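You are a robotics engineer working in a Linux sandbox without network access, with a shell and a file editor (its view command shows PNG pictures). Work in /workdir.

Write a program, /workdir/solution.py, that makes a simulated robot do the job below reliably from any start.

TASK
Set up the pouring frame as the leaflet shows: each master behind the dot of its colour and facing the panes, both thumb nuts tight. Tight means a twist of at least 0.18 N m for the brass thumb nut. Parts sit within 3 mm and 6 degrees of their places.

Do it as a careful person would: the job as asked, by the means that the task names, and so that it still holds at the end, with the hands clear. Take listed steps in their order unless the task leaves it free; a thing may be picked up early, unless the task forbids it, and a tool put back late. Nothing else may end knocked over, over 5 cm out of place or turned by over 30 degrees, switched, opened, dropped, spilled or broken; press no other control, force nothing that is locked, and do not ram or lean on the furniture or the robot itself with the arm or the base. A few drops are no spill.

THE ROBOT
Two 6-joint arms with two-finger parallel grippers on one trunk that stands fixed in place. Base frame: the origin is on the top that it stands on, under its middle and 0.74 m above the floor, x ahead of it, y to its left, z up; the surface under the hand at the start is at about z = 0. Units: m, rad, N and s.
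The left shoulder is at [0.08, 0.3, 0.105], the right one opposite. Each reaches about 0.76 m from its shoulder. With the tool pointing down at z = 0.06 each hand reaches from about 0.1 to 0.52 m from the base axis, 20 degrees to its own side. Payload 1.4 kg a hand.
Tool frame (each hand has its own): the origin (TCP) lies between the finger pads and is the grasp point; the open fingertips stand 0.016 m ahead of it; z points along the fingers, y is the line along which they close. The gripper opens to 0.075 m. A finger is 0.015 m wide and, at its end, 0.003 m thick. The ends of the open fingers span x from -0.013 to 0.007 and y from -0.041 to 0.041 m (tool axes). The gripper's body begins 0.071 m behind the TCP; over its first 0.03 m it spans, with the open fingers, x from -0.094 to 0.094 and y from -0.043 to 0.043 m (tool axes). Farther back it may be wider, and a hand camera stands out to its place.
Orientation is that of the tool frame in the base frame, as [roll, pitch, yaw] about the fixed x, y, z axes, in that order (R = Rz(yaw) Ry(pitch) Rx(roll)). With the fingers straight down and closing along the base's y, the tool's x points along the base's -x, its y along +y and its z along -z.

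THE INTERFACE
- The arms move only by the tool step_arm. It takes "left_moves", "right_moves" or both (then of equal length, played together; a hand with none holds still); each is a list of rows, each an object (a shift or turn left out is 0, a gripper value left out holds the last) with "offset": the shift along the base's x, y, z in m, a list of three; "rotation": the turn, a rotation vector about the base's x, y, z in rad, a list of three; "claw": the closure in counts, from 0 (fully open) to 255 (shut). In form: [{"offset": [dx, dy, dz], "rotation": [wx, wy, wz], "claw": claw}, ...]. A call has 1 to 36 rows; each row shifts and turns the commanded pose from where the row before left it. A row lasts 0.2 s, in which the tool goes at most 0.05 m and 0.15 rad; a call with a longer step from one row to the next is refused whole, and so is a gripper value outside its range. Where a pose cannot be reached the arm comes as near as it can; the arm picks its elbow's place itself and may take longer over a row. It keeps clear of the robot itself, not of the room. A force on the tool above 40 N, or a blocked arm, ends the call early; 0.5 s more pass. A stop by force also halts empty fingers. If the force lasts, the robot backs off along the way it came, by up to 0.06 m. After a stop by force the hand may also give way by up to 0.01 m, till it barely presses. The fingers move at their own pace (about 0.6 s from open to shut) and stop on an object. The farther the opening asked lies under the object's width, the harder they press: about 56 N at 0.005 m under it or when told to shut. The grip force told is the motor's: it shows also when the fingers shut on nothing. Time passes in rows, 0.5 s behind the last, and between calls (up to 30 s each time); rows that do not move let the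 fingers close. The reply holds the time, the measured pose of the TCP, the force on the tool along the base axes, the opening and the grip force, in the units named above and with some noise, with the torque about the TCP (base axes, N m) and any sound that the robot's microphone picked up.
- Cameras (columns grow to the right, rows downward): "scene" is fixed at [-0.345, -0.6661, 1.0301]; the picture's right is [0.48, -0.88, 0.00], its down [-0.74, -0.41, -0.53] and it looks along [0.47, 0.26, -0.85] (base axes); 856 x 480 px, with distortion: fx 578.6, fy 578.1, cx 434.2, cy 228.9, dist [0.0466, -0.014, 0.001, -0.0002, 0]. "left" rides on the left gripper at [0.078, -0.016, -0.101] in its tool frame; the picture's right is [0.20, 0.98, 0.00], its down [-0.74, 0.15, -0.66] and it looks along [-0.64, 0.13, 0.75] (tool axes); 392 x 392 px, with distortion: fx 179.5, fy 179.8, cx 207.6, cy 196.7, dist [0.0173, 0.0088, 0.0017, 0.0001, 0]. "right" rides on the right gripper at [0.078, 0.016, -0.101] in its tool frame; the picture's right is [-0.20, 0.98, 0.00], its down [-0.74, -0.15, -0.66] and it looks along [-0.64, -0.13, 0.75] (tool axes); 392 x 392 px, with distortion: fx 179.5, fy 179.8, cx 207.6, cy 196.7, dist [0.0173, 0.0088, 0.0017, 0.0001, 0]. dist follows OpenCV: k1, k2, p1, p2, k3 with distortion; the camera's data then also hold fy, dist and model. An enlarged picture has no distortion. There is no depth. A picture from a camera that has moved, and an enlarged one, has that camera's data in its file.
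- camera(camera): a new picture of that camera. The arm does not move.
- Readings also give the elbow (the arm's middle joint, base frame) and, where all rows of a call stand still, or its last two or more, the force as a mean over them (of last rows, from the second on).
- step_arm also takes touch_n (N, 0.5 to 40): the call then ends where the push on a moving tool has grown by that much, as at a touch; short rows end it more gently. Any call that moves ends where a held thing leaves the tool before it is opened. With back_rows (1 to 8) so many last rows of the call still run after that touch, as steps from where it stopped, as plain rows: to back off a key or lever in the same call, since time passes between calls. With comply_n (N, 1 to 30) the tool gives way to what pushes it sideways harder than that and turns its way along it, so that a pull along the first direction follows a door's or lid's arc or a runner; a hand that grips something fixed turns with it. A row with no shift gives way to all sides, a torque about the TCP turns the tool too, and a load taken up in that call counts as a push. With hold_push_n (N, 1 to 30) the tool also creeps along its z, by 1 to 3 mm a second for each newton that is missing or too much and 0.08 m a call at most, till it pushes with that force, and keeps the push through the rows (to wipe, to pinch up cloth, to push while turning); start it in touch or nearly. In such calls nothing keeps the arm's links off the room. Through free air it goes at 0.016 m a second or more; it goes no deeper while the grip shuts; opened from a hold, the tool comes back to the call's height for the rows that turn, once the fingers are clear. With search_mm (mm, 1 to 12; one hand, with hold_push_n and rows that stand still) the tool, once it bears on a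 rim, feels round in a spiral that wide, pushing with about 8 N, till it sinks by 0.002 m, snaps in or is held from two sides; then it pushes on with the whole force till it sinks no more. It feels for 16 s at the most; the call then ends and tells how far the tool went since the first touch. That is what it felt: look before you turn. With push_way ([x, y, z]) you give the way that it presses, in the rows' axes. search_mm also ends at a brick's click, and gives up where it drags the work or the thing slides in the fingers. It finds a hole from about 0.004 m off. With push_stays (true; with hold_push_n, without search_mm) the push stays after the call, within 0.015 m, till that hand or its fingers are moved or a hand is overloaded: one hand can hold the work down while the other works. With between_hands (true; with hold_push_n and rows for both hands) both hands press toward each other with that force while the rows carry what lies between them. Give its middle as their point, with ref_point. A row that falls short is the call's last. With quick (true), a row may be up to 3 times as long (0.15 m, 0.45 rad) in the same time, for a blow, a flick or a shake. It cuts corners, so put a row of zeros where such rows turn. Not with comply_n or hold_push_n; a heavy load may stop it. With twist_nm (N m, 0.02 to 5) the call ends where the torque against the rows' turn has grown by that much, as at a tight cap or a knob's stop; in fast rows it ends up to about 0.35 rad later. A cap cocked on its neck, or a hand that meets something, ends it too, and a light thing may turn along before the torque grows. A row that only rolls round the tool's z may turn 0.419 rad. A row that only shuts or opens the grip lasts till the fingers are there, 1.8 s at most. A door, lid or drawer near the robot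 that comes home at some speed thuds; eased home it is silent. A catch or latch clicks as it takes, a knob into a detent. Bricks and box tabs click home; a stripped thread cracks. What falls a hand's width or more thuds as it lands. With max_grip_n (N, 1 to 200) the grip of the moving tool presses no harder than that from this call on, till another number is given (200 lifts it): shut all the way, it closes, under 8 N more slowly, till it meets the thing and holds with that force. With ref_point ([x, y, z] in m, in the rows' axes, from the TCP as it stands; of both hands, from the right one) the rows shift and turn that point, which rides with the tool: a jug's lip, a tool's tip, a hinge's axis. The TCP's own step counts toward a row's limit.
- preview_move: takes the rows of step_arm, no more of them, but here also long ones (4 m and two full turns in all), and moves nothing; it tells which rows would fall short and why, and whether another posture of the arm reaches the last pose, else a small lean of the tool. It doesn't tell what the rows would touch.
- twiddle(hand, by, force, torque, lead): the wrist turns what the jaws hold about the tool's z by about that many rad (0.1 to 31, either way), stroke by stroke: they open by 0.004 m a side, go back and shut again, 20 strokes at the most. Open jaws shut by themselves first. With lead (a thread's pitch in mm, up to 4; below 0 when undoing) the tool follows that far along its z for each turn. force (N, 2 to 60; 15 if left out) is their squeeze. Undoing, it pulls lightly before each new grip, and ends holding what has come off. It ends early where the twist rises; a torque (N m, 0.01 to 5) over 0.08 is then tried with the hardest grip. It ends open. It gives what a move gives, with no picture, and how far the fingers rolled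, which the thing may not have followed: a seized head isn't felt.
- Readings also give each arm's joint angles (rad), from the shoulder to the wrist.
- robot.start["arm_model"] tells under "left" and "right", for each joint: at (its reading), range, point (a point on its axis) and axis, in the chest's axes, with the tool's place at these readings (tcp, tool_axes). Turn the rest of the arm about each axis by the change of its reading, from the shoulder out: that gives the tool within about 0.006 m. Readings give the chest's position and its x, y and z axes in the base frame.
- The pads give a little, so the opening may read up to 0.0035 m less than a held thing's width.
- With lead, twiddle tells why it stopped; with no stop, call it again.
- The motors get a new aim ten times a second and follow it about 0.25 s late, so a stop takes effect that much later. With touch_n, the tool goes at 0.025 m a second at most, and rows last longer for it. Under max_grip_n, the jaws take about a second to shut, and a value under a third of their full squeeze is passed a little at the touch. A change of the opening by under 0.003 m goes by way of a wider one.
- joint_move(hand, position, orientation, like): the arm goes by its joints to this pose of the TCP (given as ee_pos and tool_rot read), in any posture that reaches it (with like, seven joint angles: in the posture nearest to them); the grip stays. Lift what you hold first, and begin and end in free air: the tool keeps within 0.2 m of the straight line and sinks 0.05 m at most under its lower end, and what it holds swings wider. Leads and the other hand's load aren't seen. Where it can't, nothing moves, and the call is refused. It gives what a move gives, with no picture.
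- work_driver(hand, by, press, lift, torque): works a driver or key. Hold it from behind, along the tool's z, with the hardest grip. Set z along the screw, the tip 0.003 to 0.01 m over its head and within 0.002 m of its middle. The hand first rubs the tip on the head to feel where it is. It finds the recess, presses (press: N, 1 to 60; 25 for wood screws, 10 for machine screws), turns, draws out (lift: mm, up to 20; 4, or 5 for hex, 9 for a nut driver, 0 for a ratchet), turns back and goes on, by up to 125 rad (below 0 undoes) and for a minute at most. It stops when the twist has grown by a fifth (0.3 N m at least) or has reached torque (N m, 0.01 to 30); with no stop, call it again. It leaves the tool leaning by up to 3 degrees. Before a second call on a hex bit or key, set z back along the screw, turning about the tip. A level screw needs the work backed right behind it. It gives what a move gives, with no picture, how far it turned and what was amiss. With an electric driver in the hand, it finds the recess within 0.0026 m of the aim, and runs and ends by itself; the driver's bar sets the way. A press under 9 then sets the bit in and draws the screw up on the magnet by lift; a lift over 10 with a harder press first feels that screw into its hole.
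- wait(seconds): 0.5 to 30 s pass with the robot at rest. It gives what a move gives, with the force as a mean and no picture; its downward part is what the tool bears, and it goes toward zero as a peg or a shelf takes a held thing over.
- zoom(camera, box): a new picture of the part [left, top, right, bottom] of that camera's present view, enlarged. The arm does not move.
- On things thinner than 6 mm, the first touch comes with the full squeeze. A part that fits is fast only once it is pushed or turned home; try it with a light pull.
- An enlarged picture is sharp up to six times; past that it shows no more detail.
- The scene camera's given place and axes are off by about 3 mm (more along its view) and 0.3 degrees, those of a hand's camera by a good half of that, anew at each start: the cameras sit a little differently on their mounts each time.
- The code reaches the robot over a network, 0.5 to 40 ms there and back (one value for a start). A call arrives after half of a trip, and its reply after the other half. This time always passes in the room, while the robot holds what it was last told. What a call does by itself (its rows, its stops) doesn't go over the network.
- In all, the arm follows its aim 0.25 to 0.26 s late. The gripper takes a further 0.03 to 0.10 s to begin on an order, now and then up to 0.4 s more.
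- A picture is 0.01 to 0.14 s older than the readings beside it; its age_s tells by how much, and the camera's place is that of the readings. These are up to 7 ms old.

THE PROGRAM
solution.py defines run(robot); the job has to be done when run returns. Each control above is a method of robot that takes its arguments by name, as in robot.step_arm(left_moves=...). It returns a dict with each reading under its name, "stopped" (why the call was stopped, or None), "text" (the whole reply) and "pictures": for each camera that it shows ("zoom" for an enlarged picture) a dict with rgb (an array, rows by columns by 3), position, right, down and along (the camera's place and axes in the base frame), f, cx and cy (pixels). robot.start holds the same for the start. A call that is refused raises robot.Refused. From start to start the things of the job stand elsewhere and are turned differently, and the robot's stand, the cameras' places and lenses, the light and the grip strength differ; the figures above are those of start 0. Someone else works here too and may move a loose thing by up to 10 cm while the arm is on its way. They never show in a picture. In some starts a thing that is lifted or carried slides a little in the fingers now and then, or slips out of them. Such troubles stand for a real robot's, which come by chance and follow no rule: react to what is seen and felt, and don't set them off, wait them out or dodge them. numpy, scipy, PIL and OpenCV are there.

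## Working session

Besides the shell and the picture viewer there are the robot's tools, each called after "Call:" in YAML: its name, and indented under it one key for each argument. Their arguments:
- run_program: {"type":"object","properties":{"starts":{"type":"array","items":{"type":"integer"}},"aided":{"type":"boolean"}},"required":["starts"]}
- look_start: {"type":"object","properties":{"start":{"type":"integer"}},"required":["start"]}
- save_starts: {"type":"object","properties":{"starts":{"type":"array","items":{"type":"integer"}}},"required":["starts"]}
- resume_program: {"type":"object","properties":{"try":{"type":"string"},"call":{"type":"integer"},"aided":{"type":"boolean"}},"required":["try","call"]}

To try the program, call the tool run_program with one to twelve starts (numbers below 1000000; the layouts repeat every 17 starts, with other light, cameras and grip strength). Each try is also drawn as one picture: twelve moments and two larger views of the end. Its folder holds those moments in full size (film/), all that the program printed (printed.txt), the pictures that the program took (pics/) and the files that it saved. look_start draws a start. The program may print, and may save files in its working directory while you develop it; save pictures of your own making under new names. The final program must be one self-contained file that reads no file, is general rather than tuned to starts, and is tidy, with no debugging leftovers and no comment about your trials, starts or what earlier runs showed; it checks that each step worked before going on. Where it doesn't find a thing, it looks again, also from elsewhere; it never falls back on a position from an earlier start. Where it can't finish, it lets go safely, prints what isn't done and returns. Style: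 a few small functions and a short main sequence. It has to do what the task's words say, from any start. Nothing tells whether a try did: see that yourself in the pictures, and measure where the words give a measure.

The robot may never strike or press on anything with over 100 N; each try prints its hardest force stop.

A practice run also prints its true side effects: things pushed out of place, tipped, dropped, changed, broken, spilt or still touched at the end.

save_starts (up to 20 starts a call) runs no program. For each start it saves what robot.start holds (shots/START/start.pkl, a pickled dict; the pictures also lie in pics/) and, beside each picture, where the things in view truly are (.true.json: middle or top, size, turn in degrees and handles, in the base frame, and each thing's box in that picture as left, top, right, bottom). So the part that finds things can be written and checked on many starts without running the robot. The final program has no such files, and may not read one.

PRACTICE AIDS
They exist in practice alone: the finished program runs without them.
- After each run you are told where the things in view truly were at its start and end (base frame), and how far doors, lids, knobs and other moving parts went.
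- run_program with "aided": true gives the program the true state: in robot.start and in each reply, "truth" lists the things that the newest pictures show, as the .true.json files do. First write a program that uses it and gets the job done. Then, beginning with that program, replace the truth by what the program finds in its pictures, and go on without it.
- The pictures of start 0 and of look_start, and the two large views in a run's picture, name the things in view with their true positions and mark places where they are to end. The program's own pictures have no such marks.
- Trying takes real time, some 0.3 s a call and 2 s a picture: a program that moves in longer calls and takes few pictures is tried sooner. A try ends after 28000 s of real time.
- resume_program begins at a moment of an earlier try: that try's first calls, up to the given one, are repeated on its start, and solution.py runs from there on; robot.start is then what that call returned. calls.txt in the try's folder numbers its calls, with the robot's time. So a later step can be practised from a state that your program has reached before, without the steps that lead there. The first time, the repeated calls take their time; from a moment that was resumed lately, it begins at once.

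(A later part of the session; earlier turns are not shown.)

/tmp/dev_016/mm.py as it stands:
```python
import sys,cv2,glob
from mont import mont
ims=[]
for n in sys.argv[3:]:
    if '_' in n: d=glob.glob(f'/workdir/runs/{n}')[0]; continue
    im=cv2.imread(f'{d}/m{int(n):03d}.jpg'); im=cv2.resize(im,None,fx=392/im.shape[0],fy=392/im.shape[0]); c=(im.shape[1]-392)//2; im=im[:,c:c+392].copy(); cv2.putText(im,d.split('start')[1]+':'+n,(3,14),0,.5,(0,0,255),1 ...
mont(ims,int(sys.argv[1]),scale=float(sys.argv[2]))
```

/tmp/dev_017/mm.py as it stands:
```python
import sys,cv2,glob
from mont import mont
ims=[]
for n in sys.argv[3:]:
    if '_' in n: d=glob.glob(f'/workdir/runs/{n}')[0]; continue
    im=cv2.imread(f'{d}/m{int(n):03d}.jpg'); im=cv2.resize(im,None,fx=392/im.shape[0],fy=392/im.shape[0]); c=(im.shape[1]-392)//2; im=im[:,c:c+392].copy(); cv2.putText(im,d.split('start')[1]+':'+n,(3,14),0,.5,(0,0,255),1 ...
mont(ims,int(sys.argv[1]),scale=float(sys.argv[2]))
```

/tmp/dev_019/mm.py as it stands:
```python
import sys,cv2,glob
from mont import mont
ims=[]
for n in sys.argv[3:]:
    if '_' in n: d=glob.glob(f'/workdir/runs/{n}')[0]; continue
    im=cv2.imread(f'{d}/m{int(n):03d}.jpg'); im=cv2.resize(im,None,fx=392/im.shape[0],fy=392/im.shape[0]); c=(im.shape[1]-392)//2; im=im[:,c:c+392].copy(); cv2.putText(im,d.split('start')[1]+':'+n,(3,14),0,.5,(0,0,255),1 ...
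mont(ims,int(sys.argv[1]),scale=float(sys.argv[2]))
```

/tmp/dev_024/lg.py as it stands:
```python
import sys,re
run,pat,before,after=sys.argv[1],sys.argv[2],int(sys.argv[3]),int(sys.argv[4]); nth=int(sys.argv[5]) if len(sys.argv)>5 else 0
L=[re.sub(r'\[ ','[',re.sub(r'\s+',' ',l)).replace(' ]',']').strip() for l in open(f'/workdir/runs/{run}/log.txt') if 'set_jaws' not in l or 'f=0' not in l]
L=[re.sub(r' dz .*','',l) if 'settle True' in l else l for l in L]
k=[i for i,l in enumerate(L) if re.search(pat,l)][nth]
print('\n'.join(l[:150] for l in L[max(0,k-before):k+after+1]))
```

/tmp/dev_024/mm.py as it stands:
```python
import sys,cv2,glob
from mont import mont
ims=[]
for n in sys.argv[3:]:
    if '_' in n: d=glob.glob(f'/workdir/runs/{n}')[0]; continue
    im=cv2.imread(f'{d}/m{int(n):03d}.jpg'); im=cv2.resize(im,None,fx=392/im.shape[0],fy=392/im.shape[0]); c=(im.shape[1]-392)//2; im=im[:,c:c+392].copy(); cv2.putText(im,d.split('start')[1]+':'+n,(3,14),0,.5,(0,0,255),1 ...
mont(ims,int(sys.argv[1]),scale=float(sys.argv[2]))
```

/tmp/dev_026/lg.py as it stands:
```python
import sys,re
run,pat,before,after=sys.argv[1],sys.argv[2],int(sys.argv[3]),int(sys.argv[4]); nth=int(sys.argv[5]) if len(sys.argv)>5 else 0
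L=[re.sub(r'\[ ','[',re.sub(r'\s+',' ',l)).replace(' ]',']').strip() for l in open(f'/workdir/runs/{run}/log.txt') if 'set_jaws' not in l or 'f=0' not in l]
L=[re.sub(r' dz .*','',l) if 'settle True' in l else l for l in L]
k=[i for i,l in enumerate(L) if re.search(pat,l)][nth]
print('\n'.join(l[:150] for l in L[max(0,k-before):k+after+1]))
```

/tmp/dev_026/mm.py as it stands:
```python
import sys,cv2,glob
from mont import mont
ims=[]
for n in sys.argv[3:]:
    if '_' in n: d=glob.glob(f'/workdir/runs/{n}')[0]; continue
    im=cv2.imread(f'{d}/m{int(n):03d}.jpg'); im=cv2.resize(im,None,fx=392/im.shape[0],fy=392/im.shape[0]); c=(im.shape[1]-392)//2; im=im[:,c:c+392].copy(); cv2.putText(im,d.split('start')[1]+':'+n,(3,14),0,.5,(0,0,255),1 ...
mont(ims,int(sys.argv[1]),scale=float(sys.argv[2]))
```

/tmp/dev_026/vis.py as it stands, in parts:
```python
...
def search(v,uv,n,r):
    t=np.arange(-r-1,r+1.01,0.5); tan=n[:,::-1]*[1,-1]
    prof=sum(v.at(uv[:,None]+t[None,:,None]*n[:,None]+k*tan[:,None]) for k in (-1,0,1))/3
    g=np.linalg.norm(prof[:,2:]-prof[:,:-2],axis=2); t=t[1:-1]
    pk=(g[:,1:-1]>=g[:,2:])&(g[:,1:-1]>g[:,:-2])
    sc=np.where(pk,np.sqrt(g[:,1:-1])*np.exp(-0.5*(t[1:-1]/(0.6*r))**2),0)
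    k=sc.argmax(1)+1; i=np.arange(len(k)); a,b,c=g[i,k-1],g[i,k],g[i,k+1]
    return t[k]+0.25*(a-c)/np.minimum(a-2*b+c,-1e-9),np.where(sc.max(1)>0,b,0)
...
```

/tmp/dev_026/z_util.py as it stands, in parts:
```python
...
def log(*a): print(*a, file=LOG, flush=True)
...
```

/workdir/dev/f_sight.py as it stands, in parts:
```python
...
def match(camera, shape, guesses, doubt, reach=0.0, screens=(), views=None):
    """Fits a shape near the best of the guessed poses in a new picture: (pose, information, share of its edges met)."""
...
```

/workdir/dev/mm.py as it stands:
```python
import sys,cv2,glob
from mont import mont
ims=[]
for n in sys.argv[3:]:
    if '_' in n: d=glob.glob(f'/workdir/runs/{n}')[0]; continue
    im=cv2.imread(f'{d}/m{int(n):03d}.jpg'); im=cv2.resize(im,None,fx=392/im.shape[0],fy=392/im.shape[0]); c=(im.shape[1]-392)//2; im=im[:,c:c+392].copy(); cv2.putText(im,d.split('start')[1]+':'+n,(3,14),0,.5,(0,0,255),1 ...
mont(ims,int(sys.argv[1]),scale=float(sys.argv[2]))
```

```bash
cd /workdir; cat > dev/sl4.py <<'E'
import sys,re,glob,collections
import numpy as np
C=collections.Counter()
for f in sorted(glob.glob('runs/02[%s]_*/log.txt'%sys.argv[1])):
    L=[re.sub(r'\[ ','[',re.sub(r'\s+',' ',l)).replace(' ]',']').strip() for l in open(f)]
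    idx=[i for i,l in enumerate(L) if l.startswith('== ')]+[len(L)]
    for a,b in zip(idx,idx[1:]):
        m=re.match(r'== (gold|silver|copper|teal) .* lean (\d+) w (\d+)',L[a])
        if not m: continue
        ev=[]; push=False
        for i in range(a,b):
            l=L[i]
            if l.startswith('put_in') and 'frame' not in l: ev.append('X')
            if l.startswith('locate_load'):
                p=re.match(r'#(\d+) \w+ (\w+) met ([\d.]+) (\[.*?\])',L[i-2]); q=re.match(r'#(\d+) \w+ (\w+) met ([\d.]+) \[(.*?)\]',L[i-1])
                if p and q and p[2]==q[2] and float(q[3])>max(float(p[3])+.12,.8):
                    v=np.array(q[4].split(),float); ev.append('S%s>%s(%.0f° %.1f z%.1f)'%(p[3][1:],q[3][1:],np.hypot(*v[:2]),np.hypot(*v[3:5]),v[5]))
                push=False
            if l.startswith('watch t'): ev.append('W')
            if l.startswith('push') and not push: ev.append('P'); push=True
            if l.startswith('confirm'): ev.append('ok'); break
            if l.startswith('!!'): ev.append(l[11:50]); break
        if 'X' in ev: continue
        if ev==['P','ok']: C[m[1],m[3]]+=1
        else: print(f[5:-8],m[1],m[2],m[3],' '.join(ev))
print(C)
E
python3 dev/sl4.py 67
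```

```text
026_start72 gold 8 9 S.72>.87(2° 0.4 z1.8) P ok
026_start76 silver 0 11 S.73>.86(8° 4.1 z0.9) P a former may be out of its hole in put_
026_start76 gold 8 9 S.75>.91(2° 1.7 z2.7) P ok
026_start78 silver 8 11 S.71>.84(2° 1.8 z4.1) P a former may be out of its hole in put_
026_start78 teal 30 6 S.73>.95(1° 1.7 z1.2) P ok
026_start79 silver 8 11 S.65>.87(1° 0.3 z3.2) P ok
026_start82 gold 8 9 S.71>.84(3° 0.2 z0.6) P ok
026_start84 gold 15 9 S.75>.91(2° 1.4 z1.6) P ok
027_start10 teal 38 6 S.68>.87(1° 0.4 z0.9) P ok
027_start10 silver 0 11 S.74>.90(5° 1.4 z2.8) P ok
027_start10 silver 0 11 S.72>.93(1° 0.3 z-2.4) P ok
027_start10 teal 38 6 S.74>.91(9° 4.3 z0.7) P W S.69>.89(6° 3.6 z-0.5) P W P ok
027_start10 teal 38 6 S.68>.89(6° 3.2 z3.1) S.57>.94(7° 4.0 z-0.0) P ok
027_start11 silver 8 11  silver [390. 93. 149.] t 501.2
027_start11 silver 71 23 W P ok
027_start11 silver 7 11 S.57>.84(1° 1.2 z1.1) P ok
027_start11 gold 15 9  gold [340. 78. 159.] t 901.3
027_start11 gold 60 23 W S.54>.86(5° 0.9 z1.0) P ok
027_start11 teal 15 6  teal [344. -21. 186.] t 1207.2
027_start13 copper 8 22 S.53>.88(1° 2.2 z1.5) P ok
027_start13 gold 15 9 S.69>.87(13° 7.3 z0.8) S.74>.88(11° 7.3 z2.0) P W S.71>.93(6° 1.2 z-0.2) P ok
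027_start13 silver 15 11 S.65>.92(3° 2.2 z3.1) P ok
027_start13 teal 7 6 S.71>.00(0° 1.9 z0.8) P ok
027_start13 gold 23 23 S.52>.94(1° 0.2 z1.6) P ok
027_start13 gold 15 23 S.71>.94(1° 0.4 z0.8) P ok
027_start14 silver 8 11 S.66>.82(1° 1.3 z2.5) P ok
027_start14 teal 38 6 S.65>.93(1° 0.3 z1.1) P W P ok
027_start14 silver 0 11 S.70>.83(8° 4.2 z0.8) S.59>.81(5° 4.6 z3.6) P ok
027_start14 teal 38 6 S.54>.94(3° 2.1 z3.5) P ok
027_start14 teal 38 6 S.69>.85(1° 0.2 z0.7) P W P ok
027_start14 teal 38 6 S.73>.91(2° 1.1 z0.9) P ok
027_start14 gold 8 9 S.73>.87(2° 0.6 z-0.3) P ok
027_start16 silver 8 11  silver [268. 43. 157.] t 515.7
027_start16 gold 15 9  gold [234. 95. 112.] t 1322.6
027_start16 gold 90 23 the fingers missed the gold in pick t 1
027_start16 gold 90 23 the fingers missed the gold in pick t 1
027_start2 gold 8 9 S.64>.93(2° 1.5 z-2.5) P ok
027_start2 copper 30 10 S.70>.87(0° 0.9 z1.3) P ok
027_start2 copper 8 22 S.57>.84(3° 1.8 z-1.6) P ok
027_start2 copper 8 22 S.60>.81(3° 1.9 z-1.6) P ok
027_start2 silver 0 11 S.28>.84(8° 1.4 z0.8) P ok
027_start2 gold 8 9 S.74>.87(7° 4.2 z2.0) P W P ok
027_start4 silver 30 11 S.57>.91(0° 0.6 z2.0) P ok
027_start4 gold 8 9 the gold slipped out of the fingers in 
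027_start4 gold 60 23 W P W P W P ok
027_start4 silver 0 11 S.48>.85(4° 0.9 z2.2) S.70>.83(3° 3.4 z-2.5) P ok
027_start4 gold 8 9 P W S.72>.89(2° 0.4 z0.5) P ok
027_start6 teal 38 6 S.71>.92(1° 2.3 z-0.5) P ok
027_start6 silver 0 11 S.68>.86(8° 1.6 z3.4) P ok
027_start6 copper 8 22 P W P ok
027_start6 silver 0 11 S.56>.85(11° 5.6 z1.8) P the silver is not where it was put in c
027_start6 gold 8 9 S.67>.84(3° 1.0 z0.9) P ok
027_start9 silver 30 11  silver [367. -99. 159.] t 418.2
027_start9 copper 8 22  copper [345. -57. 176.] t 989.0
027_start9 copper 82 22 the fingers missed the copper in pick t
027_start9 copper 60 22 W P ok
027_start9 teal 8 6  teal [382. -105. 152.] t 1477.9
027_start9 teal 38 6 P W P ok
027_start9 teal 8 6 S.66>.89(4° 0.5 z1.0) P ok
Counter({('copper', '22'): 75, ('silver', '11'): 35, ('teal', '6'): 35, ('gold', '9'): 30, ('gold', '23'): 3, ('copper', '10'): 1})
```

```bash
cd /workdir; cat > dev/sl5.py <<'E'
import sys,re,glob,collections
import numpy as np
for f in sorted(glob.glob('runs/02[%s]_*/log.txt'%sys.argv[1])):
    L=[re.sub(r'\[ ','[',re.sub(r'\s+',' ',l)).replace(' ]',']').strip() for l in open(f)]
    idx=[i for i,l in enumerate(L) if l.startswith('== ')]+[len(L)]
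    for a,b in zip(idx,idx[1:]):
        m=re.match(r'== (%s) .* lean (\d+) w (\d+)'%sys.argv[2],L[a])
        if not m: continue
        ev=[]; push=False; show=False; S=False
        for i in range(a,b):
            l=L[i]
            if l.startswith('put_in') and 'frame' not in l: ev.append('X')
            if l.startswith('locate_load'):
                p=re.match(r'#(\d+) \w+ (\w+) met ([\d.]+) (\[.*?\])',L[i-2]); q=re.match(r'#(\d+) \w+ (\w+) met ([\d.]+) \[(.*?)\]',L[i-1])
                if p and q and p[2]==q[2] and float(q[3])>max(float(p[3])+.12,.8): ev.append('S'); S=True
                v=np.array(re.search(r'\[(.*?)\]',l)[1].split(),float); ev.append('%s(%.1f %.1f %.1f)'%((p[3] if p and q and p[2]==q[2] else q[3] if q else '')[1:],*v))
                if abs(v[2])>2.5 and not S or abs(v[2])>4.5: show=True
            if l.startswith('watch_load'): q=re.match(r'#(\d+) \w+ (\w+) met ([\d.]+)',L[i-1]); ev.append('W'+(q[3] if q else '')); show=show or len(sys.argv)>3
            if l.startswith('push') and ev[-1]!='P': ev.append('P')
            if l.startswith('confirm'): ev.append('ok'); break
            if l.startswith('!!'): ev.append(l[11:40]); break
        if show and 'X' not in ev: print(f[5:-8].replace('_start',':'),m[1],m[2],m[3],' '.join(ev))
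E
python3 dev/sl5.py 67 'gold|silver|copper|teal' w; echo; python3 dev/sl5.py 0-4 'gold|silver|copper|teal'; echo;  python3 dev/sl5.py 0-7 'divider|plate|former'
```

```text
026:75 silver 30 11 .79(-3.7 0.9 -3.2) .76(1.5 -0.2 0.7) .81(0.8 0.1 0.1) P ok
026:77 copper 8 22 .69(-1.3 1.2 2.7) .66(-1.3 0.4 0.8) .70(-1.1 -0.1 1.2) P ok
026:78 copper 0 22 .39(0.7 1.3 2.3) .41(-0.1 -0.2 2.5) .39(0.3 0.1 2.6) P ok
026:82 teal 15 6 .93(-0.2 0.0 0.4) .87(-1.9 -2.0 -3.6) .00(-0.7 -0.8 0.6) P ok
027:10 teal 38 6 .80(-0.2 -0.6 -0.6) .86(0.4 -0.4 0.8) S .74(-0.5 -2.0 -0.9) P W0.97 S .69(0.2 -2.0 0.0) .85(0.0 -0.9 -0.2) P W0.88 .67(-0.5 -0.4 0.4) .86(0.1 0.1 0.2) P ok
027:11 silver 71 23 .55(1.2 -0.9 1.1) W1.00 .65(-0.9 -0.2 -0.3) .72(-2.0 -0.0 -0.8) P ok
027:11 gold 60 23 .88(1.2 -0.9 -0.6) W0.73 S .54(1.1 -0.3 0.1) .82(0.5 -0.0 0.1) P ok
027:13 gold 15 9 S .69(-0.2 3.2 -0.1) S .74(-0.1 6.7 -1.7) .71(0.0 5.8 0.2) P W0.88 S .71(0.4 1.4 -1.0) .96(0.3 1.4 -0.3) P ok
027:13 silver 22 11 .90(-1.2 1.1 0.4) .90(-0.6 1.8 -0.6) .73(-0.0 0.9 2.5) P ok
027:14 teal 38 6 S .65(-0.4 -0.5 -1.0) .90(-0.8 -1.1 -0.1) .97(-1.2 -1.7 -0.1) P W1.00 .81(-1.5 -0.1 -0.6) .87(-0.9 -0.2 0.4) P ok
027:14 teal 38 6 S .69(-0.9 -0.3 -0.7) .90(-0.4 -1.1 0.1) .96(-0.9 -1.0 -0.5) P W1.00 .91(-0.6 -0.6 0.1) .82(-1.3 -0.0 0.1) P ok
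027:2 gold 8 9 .74(0.7 0.5 -1.2) S .74(-0.1 -1.5 -1.1) .86(0.2 -1.4 -0.7) P W0.87 .95(0.1 -0.0 0.4) .85(-0.2 0.1 -0.0) P ok
027:4 gold 8 9 .31(-6.9 33.3 -43.2) the gold slipped out of the f
027:4 gold 60 23 .92(0.4 1.3 -0.2) W0.86 .91(1.3 0.8 -0.0) .88(0.6 -0.1 0.3) P W0.82 .91(0.9 -0.0 -0.1) .88(1.6 0.6 0.6) P W0.90 .87(0.9 0.3 0.4) .90(1.2 0.3 0.5) P ok
027:4 teal 15 6 .55(-0.0 0.2 0.1) .58(-0.5 2.0 2.6) .00(-0.7 1.6 2.7) P ok
027:4 gold 8 9 .91(0.2 -0.0 -0.6) .79(0.8 0.6 0.6) .91(0.7 -0.6 0.2) P W0.65 S .72(0.4 -0.2 0.0) .92(-0.2 0.4 -0.7) P ok
027:6 copper 8 22 .71(-2.4 -1.1 1.1) .75(-0.4 -0.1 0.3) .74(-0.2 -0.7 0.9) P W0.92 .74(-0.4 -0.7 1.0) .75(-0.5 -0.2 1.1) P ok
027:9 copper 60 22 .82(-0.6 1.9 3.2) W0.97 .74(-2.4 0.2 0.7) .72(-2.5 -0.3 0.8) P ok
027:9 teal 38 6 .86(1.1 0.5 -0.2) .78(-0.1 0.1 0.6) .96(-0.7 0.1 -0.8) P W0.93 .89(-0.1 0.4 -0.2) .80(-0.4 0.0 0.3) P ok

021:5 silver 30 11 .88(1.4 -0.3 -2.6) .86(-0.8 -0.3 0.7) .89(0.1 -0.8 -0.4) P ok
021:9 copper 60 22 .75(0.5 2.0 3.7) .70(-2.9 -0.1 0.1) .59(-5.6 -0.6 -0.4) P .69(-2.9 -0.8 1.1) .62(-3.4 -0.5 0.4) P .59(-5.2 -1.6 -0.2) .70(-2.1 -0.3 0.6) P the copper is not where it wa
021:9 copper 52 22 .75(3.0 1.9 -1.2) .54(-2.8 0.3 2.5) .46(-2.6 -0.4 2.5) P .48(-3.1 0.1 2.6) .48(-3.2 -0.3 2.7) P .48(-2.6 0.2 2.7) S .50(-1.7 -0.3 0.7) P ok
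023:11 silver 8 11 .85(2.1 1.1 2.5)  silver [393. 189. 162.] t 79
023:71 silver 30 11 .87(3.5 2.9 -2.8) .81(-2.2 -2.2 -5.2) .89(-0.3 0.1 -0.3) P ok
024:16 gold 60 23 .89(0.4 0.3 -2.8) W0.85 .91(1.0 0.5 -0.0) .86(0.9 -0.2 1.0) P W0.94 .83(0.4 0.3 0.5) .52(0.4 0.9 -0.1) P ok
024:16 copper 52 22 .66(1.7 -0.2 3.5) W0.93 .71(-0.2 -0.1 0.8) .78(-1.4 0.5 0.9) P ok
024:5 silver 30 11 .93(2.0 -0.6 -2.9) .71(-0.6 -0.2 0.3) .91(-0.2 -0.4 -0.5) P ok

021:0 former 45 16 .57(2.6 1.6 -2.6) .48(0.5 -0.3 -0.5) .52(0.8 -0.7 -0.6) P .59(-0.0 -0.9 -1.2) .68(0.2 -1.0 -0.7) P .57(0.1 -0.5 -0.8) .57(0.0 -0.2 -0.9) P .58(0.4 -1.1 -0.7) .58(-0.5 -0.6 -0.5) P .62(0.4 -0.3 -0.7) .63(0.6 -0.6 -1.0) P .52(0.6 -0.4 -1.0) .57(-0.2 -1.3 -1.5) P .64(0.8 -0.4 -1.5) .56(0.2 -0.2 -1.1) P .62(0.7 -0.2 -1.4) .54(-0.4 0.7 -0.9) P the former does not go in in 
021:0 former 38 16 .87(0.5 0.5 3.5) .80(-1.3 1.4 0.1) .94(-1.6 1.9 0.6) P ok
021:11 former 15 16 .92(-0.7 -0.3 0.1) .00(1.0 -0.8 -2.6) .89(0.7 0.2 -0.3) P ok
021:2 divider 30 6 .84(-0.9 7.1 -7.9) .90(8.7 0.6 -8.9) .91(8.6 1.1 -9.2) P .86(9.5 1.2 -7.8) .81(8.9 1.2 -8.3) P .84(8.4 0.7 -7.8) .92(8.8 0.6 -8.3) P S .73(6.7 1.4 -8.0) .92(7.6 1.0 -7.6) P .93(6.5 0.7 -6.7) .94(5.7 0.5 -7.6) P S .71(6.9 0.7 -7.9) .96(6.4 0.9 -8.5) P S .61(6.8 0.7 -5.3) S .21(2.0 0.8 1.0) P S .44(1.2 0.6 -5.5) .92(1.3 0.1 -6.4) P the divider does not go in in
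021:2 divider 90 24 .99(-2.6 -2.2 3.0)  divider [375. 406. 152.] t 2
021:5 plate 23 44 .99(-0.8 1.1 -3.2)  plate [490. 252. 135.] t 296
021:8 divider 90 24 .76(-1.4 -3.1 2.7)  divider [436. 287. 214.] t 2
022:68 former 0 16 .97(-2.1 1.4 -2.8) .96(-0.1 -0.6 0.3) .91(-0.3 -1.1 1.4) P
023:10 former 60 16 .96(0.3 -1.9 0.3) .93(-0.8 0.8 -0.2) .90(2.1 -4.1 -1.8) P .95(2.6 -3.6 -1.6) .83(2.2 -4.2 -1.6) P .95(3.0 -3.4 -1.6) .95(3.0 -4.2 -1.9) P .96(3.5 -3.3 -2.7) .93(2.8 -4.3 -1.8) P .87(2.3 -3.3 -1.7) .86(3.4 -5.0 -2.7) P .75(3.5 -3.7 -2.1) .84(2.3 -3.6 -2.8) P .86(3.0 -4.1 -1.7) .96(3.6 -3.5 -2.5) P .96(3.1 -3.6 -2.2) .93(2.3 -4.2 -1.9) P the former does not go in in 
023:4 former 30 16 .86(-2.7 1.4 -3.1) .81(-1.0 -0.3 -0.7) .97(-1.0 0.4 0.1) P ok
023:65 divider 15 6 .71(1.3 1.4 -3.2) .76(1.0 0.1 -1.3) .91(-0.3 -0.1 -0.7) P ok
024:3 plate 15 44 .78(1.4 1.6 1.2) .90(-0.4 -0.6 -4.0) .91(0.3 -0.3 -1.4) P ok
024:4 former 15 16 .95(-0.6 1.4 0.5) .00(-0.2 -0.2 -2.7) .95(-0.5 0.8 0.4) P ok
024:5 former 67 16 .90(1.1 -1.8 2.3) .88(-1.5 0.8 -2.7) .83(-1.2 -0.3 -0.2) P ok
024:8 former 0 16 .92(-2.6 1.8 -5.6)  former [341. 72. 184.] t 472
026:73 divider 15 6 .85(-2.8 -0.5 -1.4) .92(0.9 0.9 -2.9) .92(0.6 0.4 -0.4) P ok
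026:73 divider 15 6 .91(-2.3 -1.7 -2.6) .85(1.5 0.0 -1.6) .91(0.6 -0.1 -0.6) P ok
026:75 divider 8 6 .81(1.2 2.2 -2.8) .90(1.5 -0.2 -1.6) .85(1.2 0.5 -1.6) P ok
026:78 former 38 16 .68(2.0 -0.3 4.8) .66(0.1 0.9 0.3) .66(-0.5 -0.6 -0.5) P ok
026:79 divider 15 6 .91(-1.1 2.1 -6.5) .75(2.8 0.6 -6.1) .79(3.0 0.4 -5.7) P W0.91 .74(3.0 -0.2 -6.0) .83(2.1 0.0 -5.2) P W0.92 S .72(3.5 0.7 -5.2) .88(2.8 0.7 -4.8) P ok
026:79 divider 0 6 .85(-1.1 -3.9 -7.3) .83(1.6 -0.6 -8.3) .80(1.7 0.5 -7.1) P W0.89 .87(1.7 0.4 -7.6) .82(1.2 -0.3 -7.8) P W0.71 S .66(1.2 0.3 -10.3) .78(1.5 0.1 -10.1) P W0.79 .77(0.6 0.4 -6.3) .77(0.9 0.4 -7.2) P W0.87 .82(0.8 0.2 -6.5) .90(0.4 0.1 -6.0) P W0.89 .78(0.5 0.4 -5.3) .85(0.5 0.4 -5.0) P ok
026:80 divider 7 6 .89(1.2 2.7 -2.2) .91(0.9 -0.6 -3.2) .87(1.1 -0.5 -2.9) P ok
026:82 former 38 16 .84(-1.2 2.4 3.3) .82(-0.6 2.1 1.0) .60(-0.2 0.9 0.0) P ok
026:82 former 38 16 .98(-2.2 -2.3 -2.8) .94(-0.2 0.3 -0.3) .81(-0.1 -0.8 -6.1) P ok
026:82 divider 23 6 .70(0.8 3.3 -1.8) .85(3.0 0.1 -2.7) .85(2.5 0.9 -3.0) P W0.89 .79(0.8 0.7 -3.5) S .62(2.7 0.1 -3.4) P W0.99 .85(0.3 -0.0 -0.5) .89(0.3 -0.1 -1.1) P ok
026:84 former 15 16 .96(1.6 0.2 -1.2) .95(0.1 -0.3 -2.9) .94(0.6 0.9 -0.6) P ok
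027:10 former 38 16 .92(0.9 -0.7 5.1) .92(0.0 2.0 0.5) .85(-0.5 0.3 -0.3) P ok
027:10 former 38 16 .94(-0.0 -1.5 -3.2) .88(-0.8 -1.2 -0.5) .98(-0.5 -0.9 -0.1) P ok
027:11 former 15 16 .92(-1.9 -1.9 -0.1) .99(0.9 -0.7 -2.5) .90(0.5 0.3 0.1) P ok
027:12 divider 30 6 .95(1.3 -0.3 -1.3) .26(-5.5 -0.9 -35.9) the divider slipped out of th
027:13 former 15 16 .99(0.6 0.7 -4.0) .97(0.7 -0.2 0.3) .98(0.2 0.1 0.2) P ok
027:13 former 15 16 .96(0.7 -0.2 -1.1) .98(-0.8 0.5 -2.7) .94(-0.5 -0.6 -0.6) P ok
027:2 former 15 16 .96(-2.1 -0.1 -0.4) .97(-0.5 -0.7 -2.7) .90(0.2 0.7 -0.1) P ok
027:6 former 15 16 .47(3.7 -0.8 -2.9) .66(0.5 0.4 0.1) S .66(-0.4 -1.1 -0.8) P ok
```

```bash
cd /workdir; python3 dev/lg.py 026_start79 '== divider' 0 75 | grep -v "FRAME\|settle" | cut -c1-130; cat dev/c_shapes.py | sed -n 55,123p
```

```text
== divider [0.33 0.4 0.] left lean 15 w 6 at [0. 0. 68.] t 896.6
#182 left DIVIDER_BOARD met 0.92 [0.4 0.2 -0.1 0.3 0.7 -0.] at [280. 392. 7.]
#183 left DIVIDER_BOARD met 0.93 [-0.1 -0.1 0.1 0.4 -0.6 0.] at [280. 392. 7.]
set_jaws 0.0 -> 4.9 f=54
#184 left DIVIDER met 0.91 [-0.1 -0. -0. 0.1 -1.6 0.8] at [336. 394. 90.]
locate_load divider true-believed [-1.06 2.08 -6.53] tilt 1 span 80/79.7 at [16. 221. 89.]
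put_in frame [0. -50. 6.]
#186 left DIVIDER met 0.75 [-1.3 -0.4 -0.2 0.6 -3. -0.3] at [347. 124. 141.]
#187 left DIVIDER met 0.68 [-1.8 -0.4 -0.1 0.8 -4.4 2.] at [346. 124. 144.]
locate_load divider true-believed [2.83 0.59 -6.14] tilt 1 span 80/80.2 at [2. -51. 141.]
#189 left DIVIDER met 0.79 [-1.4 -0.5 -0.2 0.6 -3. -0.6] at [345. 125. 64.]
locate_load divider true-believed [3. 0.38 -5.69] tilt 2 span 81/79.7 at [-0. -50. 64.]
push lag [0.61 0.35 8.55] on frame [1.07 -50.19 20.28]
push lag [0.01 0.17 10.04] on frame [1.62 -50.59 20.27]
push lag [0.41 -0.21 10.9] on frame [2.21 -50.88 20.08]
push lag [1.32 0.11 11.9] on frame [3.42 -50.81 19.89]
push lag [-1.25 1.98 -3.62] on frame [-1.18 -46.85 27.96]
watch t 966.6
#192 right DIVIDER met 0.91 tilt 2 at [345. 126. 70.]
watch_load t 994.7
#194 left DIVIDER met 0.74 [-1.4 -0.5 -0.2 0.6 -3.3 -0.4] at [344. 127. 68.]
#195 left DIVIDER met 0.81 [-0.2 -0.3 -0.3 0.5 -2.7 -1.3] at [344. 127. 67.]
locate_load divider true-believed [2.96 -0.2 -6.02] tilt 2 span 81/79.7 at [-1. -48. 68.]
#197 left DIVIDER met 0.83 [-0.9 -0.4 -0.2 0.5 -2.8 -1.1] at [344. 125. 64.]
locate_load divider true-believed [2.11 0.03 -5.22] tilt 1 span 80/79.6 at [-1. -49. 63.]
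push lag [0.47 0.18 8.62] on frame [0.65 -50.07 20.12]
push lag [-0.52 0.9 9.62] on frame [0.79 -49.92 19.69]
push lag [-0.22 0.32 10.89] on frame [1.43 -50.46 19.49]
push lag [0.38 0.54 12.1] on frame [2.51 -50.24 19.51]
push lag [-1.08 1.6 -3.19] on frame [-0.81 -47.6 28.36]
watch t 1032.0
#200 right DIVIDER met 0.92 tilt 1 at [344. 126. 72.]
watch_load t 1059.9
#202 left DIVIDER met 0.72 [-2.6 -0.7 -0.2 0.8 -4.6 -0.3] at [344. 126. 71.]
#203 left DIVIDER met 0.89 [-0.5 -0.3 -0.2 0.5 -3.1 -2.5] at [344. 126. 69.]
locate_load divider true-believed [3.45 0.66 -5.18] tilt 2 span 81/79.8 at [-2. -49. 69.]
#205 left DIVIDER met 0.88 [0.3 0.1 -0. -0. 0.3 -0.4] at [343. 125. 65.]
locate_load divider true-believed [2.83 0.65 -4.83] tilt 1 span 80/79.6 at [-3. -50. 65.]
push lag [-0.49 -0.31 1.4] on frame [-2.61 -50.22 12.96]
push lag [-0.07 0.1 6.52] on frame [-2.02 -50. 10.47]
push lag [-1.16 -0.18 8.49] on frame [-2.76 -51. 10.4]
#207 left DIVIDER met 0.87 [-0.1 -0.1 -0.5 -0.3 -0.6 0.1] at [346. 126. 47.]
confirm divider true-believed [1.22 -0.6 -0.13] tilt 0 span 80/79.7 at [-1. -50. 46.] mytilt 0.1
== divider [0.28 0.39 0.] left lean 8 w 6 at [0. 0. 67.] t 1085.0
#208 left DIVIDER_BOARD met 0.94 [0.1 -0.1 0.1 0.3 0. 0.4] at [281. 392. 7.]
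#209 left DIVIDER_BOARD met 0.93 [0.1 0. 0.1 0. 0.9 -0.5] at [280. 392. 6.]
set_jaws 0.0 -> 5.3 f=54
#210 left DIVIDER met 0.85 [-0.8 -0.1 -0.1 0. -1.6 1.2] at [280. 389. 87.]
locate_load divider true-believed [-1.93 -0.83 0.15] tilt 0 span 80/79.9 at [-38. 220. 87.]
put_in frame [0. 0. 6.]
#212 left DIVIDER met 0.92 [-0.2 -0. -0.5 -0.1 -1.6 1.2] at [340. 173. 140.]
locate_load divider true-believed [0.37 -0.08 -0.68] tilt 1 span 80/79.8 at [-0. -1. 140.]
FINGER_EDGE = np.array([(6.15, 52.71, -30.84), (6.19, 44.89, -12.12), (6.24, 40.06, 14.46), (6.24, 37.5, 14.46),
                        (-6.44, 37.5, 14.18), (-38.41, 38.88, -22.59)]) * MM
OPEN_FINGERS = Shape(lines=[FINGER_EDGE, FINGER_EDGE * [1, -1, 1]])


# ---------------------------------------------------------------- how each kind of part is handled

PINCH = shift(z=11 * MM)
FLATWISE, STEEP = (0, 0, 90), (60, 75, 90, 105, 120)


def grips(width, floor, closing="y", lean=30, places=(0,), cost=0.0):
    """Ways to hold a part across its width, the fingertips down to floor: (tool pose on the part, width, cost)."""
    ways = []
    for a, along in itertools.product(np.arange(-lean, lean + 1, 7.5) * DEG, places):
        spot = shift(along * MM, 0, (floor + 4.5 * np.cos(a) + 6 * abs(np.sin(a))) * MM)
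        tool = flat(0, 0, np.pi / 2 if closing == "x" else 0) @ spot @ pose(turn([0, np.pi + a, 0])) @ inv(PINCH)
        ways.append((tool, width * MM, cost + a ** 2 + (along / 50) ** 2))
    return ways


def all_round(width, waist, closing=(0, 0, 0), angles=np.arange(0, 181, 7.5), cost=0.0):
    """Ways to hold a fallen part across its waist, at these angles to its axis; where it lies low, with the pads' end
    or corner. The fingers close along its y, turned by the closing angles."""
    centre = pose(turn(np.array(closing) * DEG), UP * waist * MM)
    spots = [(0, 0), (0, 1.5), (0, 3)] + [(s * x, z) for s in (1, -1) for x, z in ((2, 1.5), (3.5, 2.5), (4.5, 3.3))]
    return [(centre @ pose(turn([0, np.pi + a * DEG, 0]) @ turn(UP * flip)) @ inv(PINCH @ shift(x * MM, 0, z * MM)),
             width * MM, cost + abs(x) + 2 * z) for a in angles for flip in (0, np.pi) for x, z in spots]


def master(name, ways, width, waist, thickness, rest):
    """A master that has fallen is held across its ring, either way, or is moved by its stem."""
    rescues = all_round(width, waist) + all_round(thickness, waist, FLATWISE) + all_round(4, 7, angles=STEEP)
    rescues += [way for a in (50, -50) for way in all_round(23, waist, (a, 0, 0), STEEP)] * (name != "teal")
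    return Kind(MASTERS[name], 9, 2, ways, (rest,), rescues)


class Kind:
    """sink: how far it goes into its place; turns: in how many ways it can be turned there; rests: the tilts at which
    it can lie on the table; rescues: its grips when it has fallen over."""

    def __init__(self, shape, sink, turns, ways, rests=(), rescues=()):
        self.shape, self.sink, self.grips, self.rests, self.rescues = shape, sink * MM, ways, rests, rescues or ways
        self.turns = np.array([flat(0, 0, 2 * np.pi * k / turns) for k in range(turns)])
        self.round, small = turns > 2, shape.points.max() < 0.05
        # A round part can be taken a little askew, as it comes straight between the pads; a former drops into its hole so.
        sways = swung(np.eye(4), act(ways[0][0], PINCH[:3, 3]), (1, 0, 0), (0, -15, 15) if self.round else (0,))
        leans = swung(np.eye(4), UP * 1.5 * MM, (0, 1, 0), (0, -7.5, 7.5, -15, 15) if shape is FORMER else (0,))
        self.approaches, self.drops = (np.vstack([self.turns @ T for T in tilts]) for tilts in (sways, leans))
        self.play = (spread((1.5, 1.5, 5), 0.7) if self.round else spread((3, 3, 5), 0.5) if small
                     else spread((0.7, 1.5, 0.4), (0.5, 1, 0.5)))
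        self.slack = spread((0.7, 0.15, 0.5), (0.2, 0.4, 0.2)) if shape is PANE else spread((0.7, 2, 0.5), (1.5, 0.4, 1.5))


KINDS = {
    "former": Kind(FORMER, 7, 24, grips(16, 8.5, lean=45), (0, 90, 117, 180),
                   all_round(16, 12) + all_round(16, 15, cost=4) + all_round(22, 11, (90, 0, 0), STEEP)),
    "gold": master("gold", grips(9, 27, "x", 45) + grips(23, 23, cost=1), 23, 28.7, 9, 90),
    "silver": master("silver", grips(11, 28, "x", 45) + grips(23, 23, cost=1), 23, 28.7, 8, 87),
    "copper": master("copper", grips(10, 35, "x", 45, cost=1) + grips(22, 23), 22, 28.7, 6, 86),
    "teal": master("teal", grips(6, 25, "x", 45) + grips(26, 27, cost=1), 26, 32.3, 6, 90),
    "divider": Kind(DIVIDER, 10, 2, grips(6, 62, "x", 45) + grips(24, 64, lean=45, cost=8), (0, 90),
                    all_round(24, 70) + all_round(6, 70, FLATWISE) + all_round(24, 40, angles=STEEP) + all_round(24, 10, angles=STEEP)),
    "pane": Kind(PANE, 70, 2, grips(4, 57, "x", 45, (-75, -68, -32, -25, -18, 18, 25, 32, 68, 75))),
    "plate": Kind(PLATE, 26, 2, grips(44, 1.8, "x", places=(-25, 0, 25)), (0,),
                  [way for floor in (1.8, 3.5, 5) for way in grips(44, floor, "x", 45, (-40, -20, 0, 20, 40), 3 * floor)]),
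    "nut": Kind(NUT, 10.5, 24, grips(26, 4), (0, 50, 90, 104, 180), all_round(26, 11)),
}
COUNTS = {"former": 4, "divider": 3, "pane": 2, "nut": 2}
```

```bash
cd /workdir; grep -n "right DIVIDER" runs/026_start79/log.txt runs/026_start82/log.txt | cut -c1-120;  python3 dev/mm.py 3 1.2 026_start79 184 189 192 200 231 239
```

```text
runs/026_start79/log.txt:25:   #24 right DIVIDER_BOARD met 0.60 [-0.3  1.  -1.4  2.9  0.3 -2.8] at [ 407. -133.    4.]
runs/026_start79/log.txt:26:   #25 right DIVIDER_BOARD met 0.60 [ 0.3 -1.  -1.4 -3.  -0.3 -2.9] at [ 404. -134.    4.]
runs/026_start79/log.txt:27:   #26 right DIVIDER_BOARD met 0.56 [-0.3  0.1 -1.6 -1.1 -1.1 -3.3] at [408. -77.   3.]
runs/026_start79/log.txt:28:   #27 right DIVIDER_BOARD met 0.57 [ 0.3 -0.  -1.6  1.   1.1 -3. ] at [406. -78.   4.]
runs/026_start79/log.txt:55:   #54 right DIVIDER_BOARD met 0.24 [-0.2  0.3 -6.5  3.5  5.5 -1.6] at [298. 396.   5.]
runs/026_start79/log.txt:56:   #55 right DIVIDER_BOARD met 0.24 [ 0.2 -0.3 -6.6 -3.5 -5.6 -1.6] at [299. 394.   5.]
runs/026_start79/log.txt:57:   #56 right DIVIDER_BOARD met 0.23 [  0.    0.1  -1.6 -15.8   3.   -0.3] at [ 406. -105.   
runs/026_start79/log.txt:58:   #57 right DIVIDER_BOARD met 0.22 [ 0.1 -0.  -1.7 15.7 -3.4 -1. ] at [ 404. -106.    6.]
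runs/026_start79/log.txt:61:   #60 right DIVIDER_BOARD met 0.50 [ 0.3  0.1 -1.3  6.6 -1.1 -1.6] at [ 405. -139.    5.]
runs/026_start79/log.txt:62:   #61 right DIVIDER_BOARD met 0.49 [-0.3 -0.1 -1.3 -6.6  1.1 -1.8] at [ 403. -140.    5.]
runs/026_start79/log.txt:63:   #62 right DIVIDER_BOARD met 0.36 [ 0.7 -0.1 -1.3  1.6  1.4 -3.2] at [ 408. -128.    3.]
runs/026_start79/log.txt:64:   #63 right DIVIDER_BOARD met 0.35 [-0.6  0.  -1.3 -1.5 -1.3 -3. ] at [ 405. -129.    4.]
runs/026_start79/log.txt:413:   #192 right DIVIDER met 0.91 tilt 2 at [345. 126.  70.]
runs/026_start79/log.txt:432:   #200 right DIVIDER met 0.92 tilt 1 at [344. 126.  72.]
runs/026_start79/log.txt:504:   #226 right DIVIDER met 0.89 tilt 1 at [334. 224.  64.]
runs/026_start79/log.txt:522:   #233 right DIVIDER met 0.84 tilt 1 at [337. 222.  61.]
runs/026_start79/log.txt:524:   #235 right DIVIDER met 0.63 tilt 1 at [332. 223.  60.]
runs/026_start79/log.txt:526:   #237 right DIVIDER met 0.83 tilt 1 at [332. 224.  61.]
runs/026_start79/log.txt:528:   #239 right DIVIDER met 0.71 tilt 1 at [334. 223.  58.]
runs/026_start79/log.txt:547:   #247 right DIVIDER met 0.50 tilt 4 at [344. 223.  74.]
runs/026_start79/log.txt:549:   #249 right DIVIDER met 0.76 tilt 3 at [338. 224.  73.]
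runs/026_start79/log.txt:551:   #251 right DIVIDER met 0.85 tilt 4 at [340. 223.  70.]
runs/026_start79/log.txt:553:   #253 right DIVIDER met 0.79 tilt 3 at [338. 225.  74.]
runs/026_start79/log.txt:571:   #260 right DIVIDER met 0.87 tilt 1 at [335. 224.  61.]
runs/026_start79/log.txt:589:   #267 right DIVIDER met 0.89 tilt 1 at [333. 225.  61.]
runs/026_start82/log.txt:33:   #32 right DIVIDER_BOARD met 0.26 [-0.1  0.1 -0.2 -9.8 -1.7  0.5] at [255. -83.   7.]
runs/026_start82/log.txt:34:   #33 right DIVIDER_BOARD met 0.09 [ 0.3 -0.   1.2  5.6  2.3  0. ] at [258. -78.   7.]
runs/026_start82/log.txt:35:   #34 right DIVIDER_BOARD met 0.60 [ 0.6  1.1 -2.1 -1.1 -0.3 -2.7] at [ 389. -128.    4.]
runs/026_start82/log.txt:36:   #35 right DIVIDER_BOARD met 0.58 [-0.6 -0.9 -2.1  1.2  0.3 -2.8] at [ 392. -128.    4.]
runs/026_start82/log.txt:37:   #36 right DIVIDER_BOARD met 0.56 [ 0.6 -0.2 -2.  -0.9 -3.  -2.8] at [395. -75.   4.]
runs/026_start82/log.txt:38:   #37 right DIVIDER_BOARD met 0.52 [ 0.3 -0.1 -2.   0.6  3.2 -3.6] at [397. -73.   3.]
runs/026_start82/log.txt:53:   #52 right DIVIDER_BOARD met 0.32 [ -0.   -0.    0.1 -14.1  -1.2   0.6] at [254. -73.   7.
runs/026_start82/log.txt:54:   #53 right DIVIDER_BOARD met 0.31 [-0.  -0.1  0.1 14.1  1.2  0.4] at [256. -72.   7.]
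runs/026_start82/log.txt:55:   #54 right DIVIDER_BOARD met 0.08 [ 0.   0.2 -5.5 -3.3 -9.5 -1.7] at [ 252. -101.    5.]
runs/026_start82/log.txt:56:   #55 right DIVIDER_BOARD met 0.09 [-0.   0.  -5.2  3.8 10.6 -1.2] at [ 249. -103.    6.]
runs/026_start82/log.txt:75:   #74 right DIVIDER_BOARD met 0.12 [ 0.1  0.  -2.2  2.3  0.   0.5] at [284. -23.   7.]
runs/026_start82/log.txt:76:   #75 right DIVIDER_BOARD met 0.15 [-0.1 -0.1 -2.3 -2.2 -0.   0. ] at [282. -25.   7.]
runs/026_start82/log.txt:77:   #76 right DIVIDER_BOARD met 0.54 [-0.   0.2  8.4 -7.8  8.  -1.9] at [303. 353.   5.]
runs/026_start82/log.txt:78:   #77 right DIVIDER_BOARD met 0.54 [-0.  -0.3  8.4  7.7 -7.9 -1.8] at [303. 350.   5.]
runs/026_start82/log.txt:387:   #195 right DIVIDER met 0.79 tilt 1 at [334. 214.  73.]
runs/026_start82/log.txt:389:   #197 right DIVIDER met 0.90 tilt 1 at [335. 213.  73.]
runs/026_start82/log.txt:459:   #223 right DIVIDER met 0.89 tilt 1 at [331. 162.  72.]
runs/026_start82/log.txt:477:   #231 right DIVIDER met 0.99 tilt 1 at [332. 166.  70.]
```

View /workdir/dev/v/a.jpg

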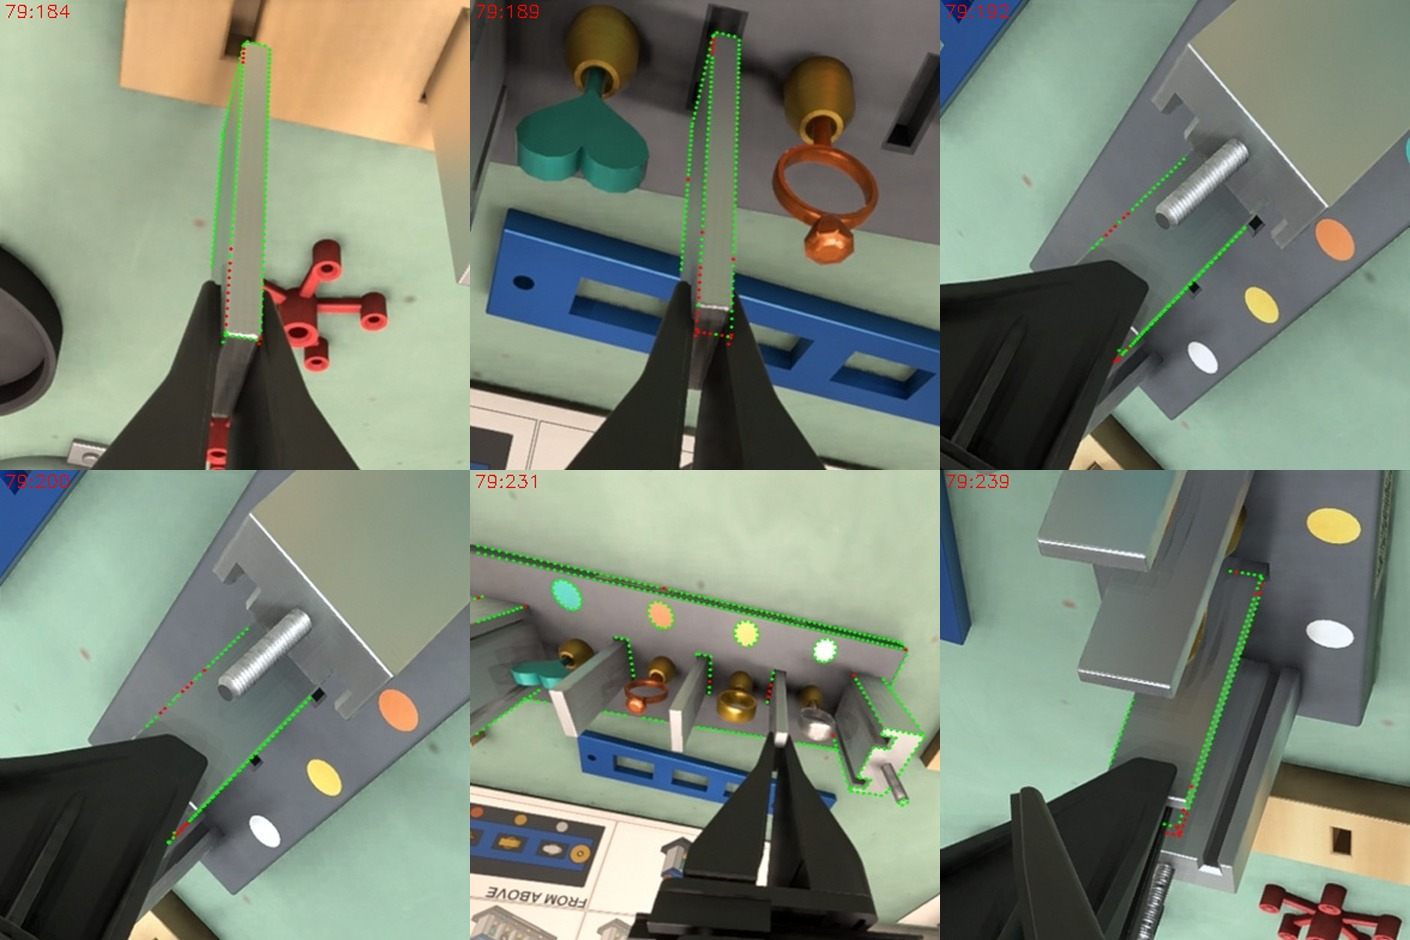

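```bash
cd /workdir; cat dev/sl2.py dev/lib.py | cut -c1-240; grep -n "def swung" -A6 dev/a_geom.py
```

```text
import re,glob
N=0
for d in sorted(glob.glob('runs/01[6-9]_*')+glob.glob('runs/02[0-9]_*')):
    try: L=open(d+'/log.txt').read().split('\n')
    except: continue
    cur=None; out=[]
    for i,l in enumerate(L):
        if l.startswith('== ') and '[' in l: cur=dict(name=l.split()[1],i=i,dev=0,ev=[],held=0,t=None,head=l); out.append(cur)
        if not cur: continue
        if 'DEV DROP' in l: cur['dev']=1
        m=re.match(r'\s+settle \w+ t=(\d+)',l)
        if m and not cur['held']: cur['t']=int(m[1])
        if 'set_jaws 0.0' in l: cur['held']=1
        if 'locate_load' in l or 'locate_load' in L[min(i+1,len(L)-1)]:
            m=re.match(r'\s+#\d+ \w+ \w+ met ([\d.]+) \[(.*?)\]',l)
            if m:
                v=list(map(float,m[2].split()))
                if float(m[1])>.6 and (max(map(abs,v[3:]))>3 or max(map(abs,v[:3]))>5): cur['ev'].append('slid%s'%v)
            m=re.search(r'true-believed \[(.*?)\] tilt (\d+)',l)
            if m:
                v=list(map(float,m[1].split()))
                if 3.5<max(map(abs,v))<30: cur['ev'].append('err%s'%[round(x) for x in v])
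        if 'left the tool' in l and 'STOP' in l and not cur['dev']: cur['ev'].append('OUT '+re.search(r'row \d+',l)[0]+' after:'+L[i-1].strip()[:28])
        if 'slipped out' in l and not cur['dev']: cur['ev'].append('SLIP t+%s %s'%(round(float(l.split()[-1])-cur['t']) if cur['t'] and l.split()[-1][0].isdigit() else '?',l.split(' in ')[-1].split()[0]))
    for k,c in enumerate(out):
        N+=1
        if c['ev'] and not c['dev'] and ('lean' not in c['head'] or int(c['head'].split('lean ')[1].split()[0])<46): print(d[5:].replace('_start',':'),k+1,c['name'],' | '.join(dict.fromkeys(c['ev']))[:190])
print(N)
import sys,os,pickle; sys.path.insert(0,'/workdir/dev')
from build import src,ALL
from mont import mont
os.chdir('/tmp'); exec(src(ALL+['z_util'])); os.chdir('/workdir')
def mkview(rgb,f,c,T): return View(dict(rgb=rgb,f=f,cx=c[0],cy=c[1],right=T[:3,0],down=T[:3,1],along=T[:3,2],position=T[:3,3]))
def stream(path):
    with open(path,'rb') as f:
        n=0
        while True:
            try: r=pickle.load(f)
            except EOFError: return
            n+=1
            name,png,ff,c,eye,guess,doubt,reach,turns,screens,T,met=r[:12]; n=r[12] if len(r)>12 else n
            yield dict(n=n,name=name,png=png,f=ff,c=c,eye=eye,guess=guess,doubt=doubt,reach=reach,turns=turns,screens=screens,T=T,met=met)
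def sview(r):
    v=mkview(cv2.imdecode(r['png'],1),r['f'],r['c'],r['eye']); v.screens=[((globals().get(a) or MASTERS[a]),b,MM) for a,b in r['screens']]; return v
def room_from(run,tag='survey',robot=None):
    st=pickle.load(open(f'/workdir/runs/{run}/state_{tag}.pkl','rb'))
    start=pickle.load(open('/workdir/shots/%d/start.pkl'%(int(run.split('start')[1])%17),'rb'))
    robot=robot(start) if robot else type('R',(),dict(start=start))
    room=Room(robot); room.back,room.dots=st['back'],st['dots']
    for t,(n,met,h,seat,anchor) in zip(room.things,st['things']):
        t.met,t.seat,t.anchor=met,seat,anchor; t.holder=None if h is None else [x for x in room.things+room.arms if x.name==h][0]
    for t in room.things:
        if t.holder and 'board' in t.holder.name: t.home=Place(t.holder,t.anchor,.011)
    for a,(si,x,m,aim) in zip(room.arms,st['arms']): a.truth.sightings,a.mount=si,m; a.truth.adopt(x)
    return room
import glob,json
def wides(run):
    for p in sorted(glob.glob(f'runs/{run}/pics/*_zoom.json')):
        j=json.load(open(p))
        if j['f']<215 or j['f']<640 and j['position'][2]>.9:
            j['rgb']=cv2.imread(p[:-4]+'png')[:,:,::-1].copy(); yield p,View(j)
class Cam:
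    def __init__(s,r): s.eye=r['eye']
    def screens(s): return []
def rematch(r,shape,guesses,doubt,reach):
    v=sview(r); scr=[(a,r['eye']@b) for a,b,_ in v.screens]
    return match(Cam(r),shape,guesses,doubt,reach,scr,[v])
def crop(r,sh,T,size=.024,px=300):
    v=sview(r); C=inv(r['eye'])@T; c=v.pixels(act(C,sh.middle)); h=v.f*size/norm(act(C,sh.middle)); k=int(np.ceil(px/2/h))
    return [cv2.resize(cv2.getRectSubPix(im,(int(2*h*k),)*2,tuple(c*k)),(px,px)) for im in (cv2.resize(v.rgb[:,:,::-1].copy(),None,fx=k,fy=k,interpolation=cv2.INTER_CUBIC),overlay(v,sh,C,k))]
67:def swung(T, centre, axis, degrees):
68-    """T turned by each of these angles about an axis through the centre."""
69-    return [pose(turn(np.asarray(axis) * a * DEG), centre) @ shift(*-np.asarray(centre)) @ T for a in degrees]
70-
71-
72-def act(T, points):
73-    return np.asarray(points) @ np.swapaxes(T[..., :3, :3], -1, -2) + (T[:, None, :3, 3] if T.ndim > 2 else T[:3, 3])
```

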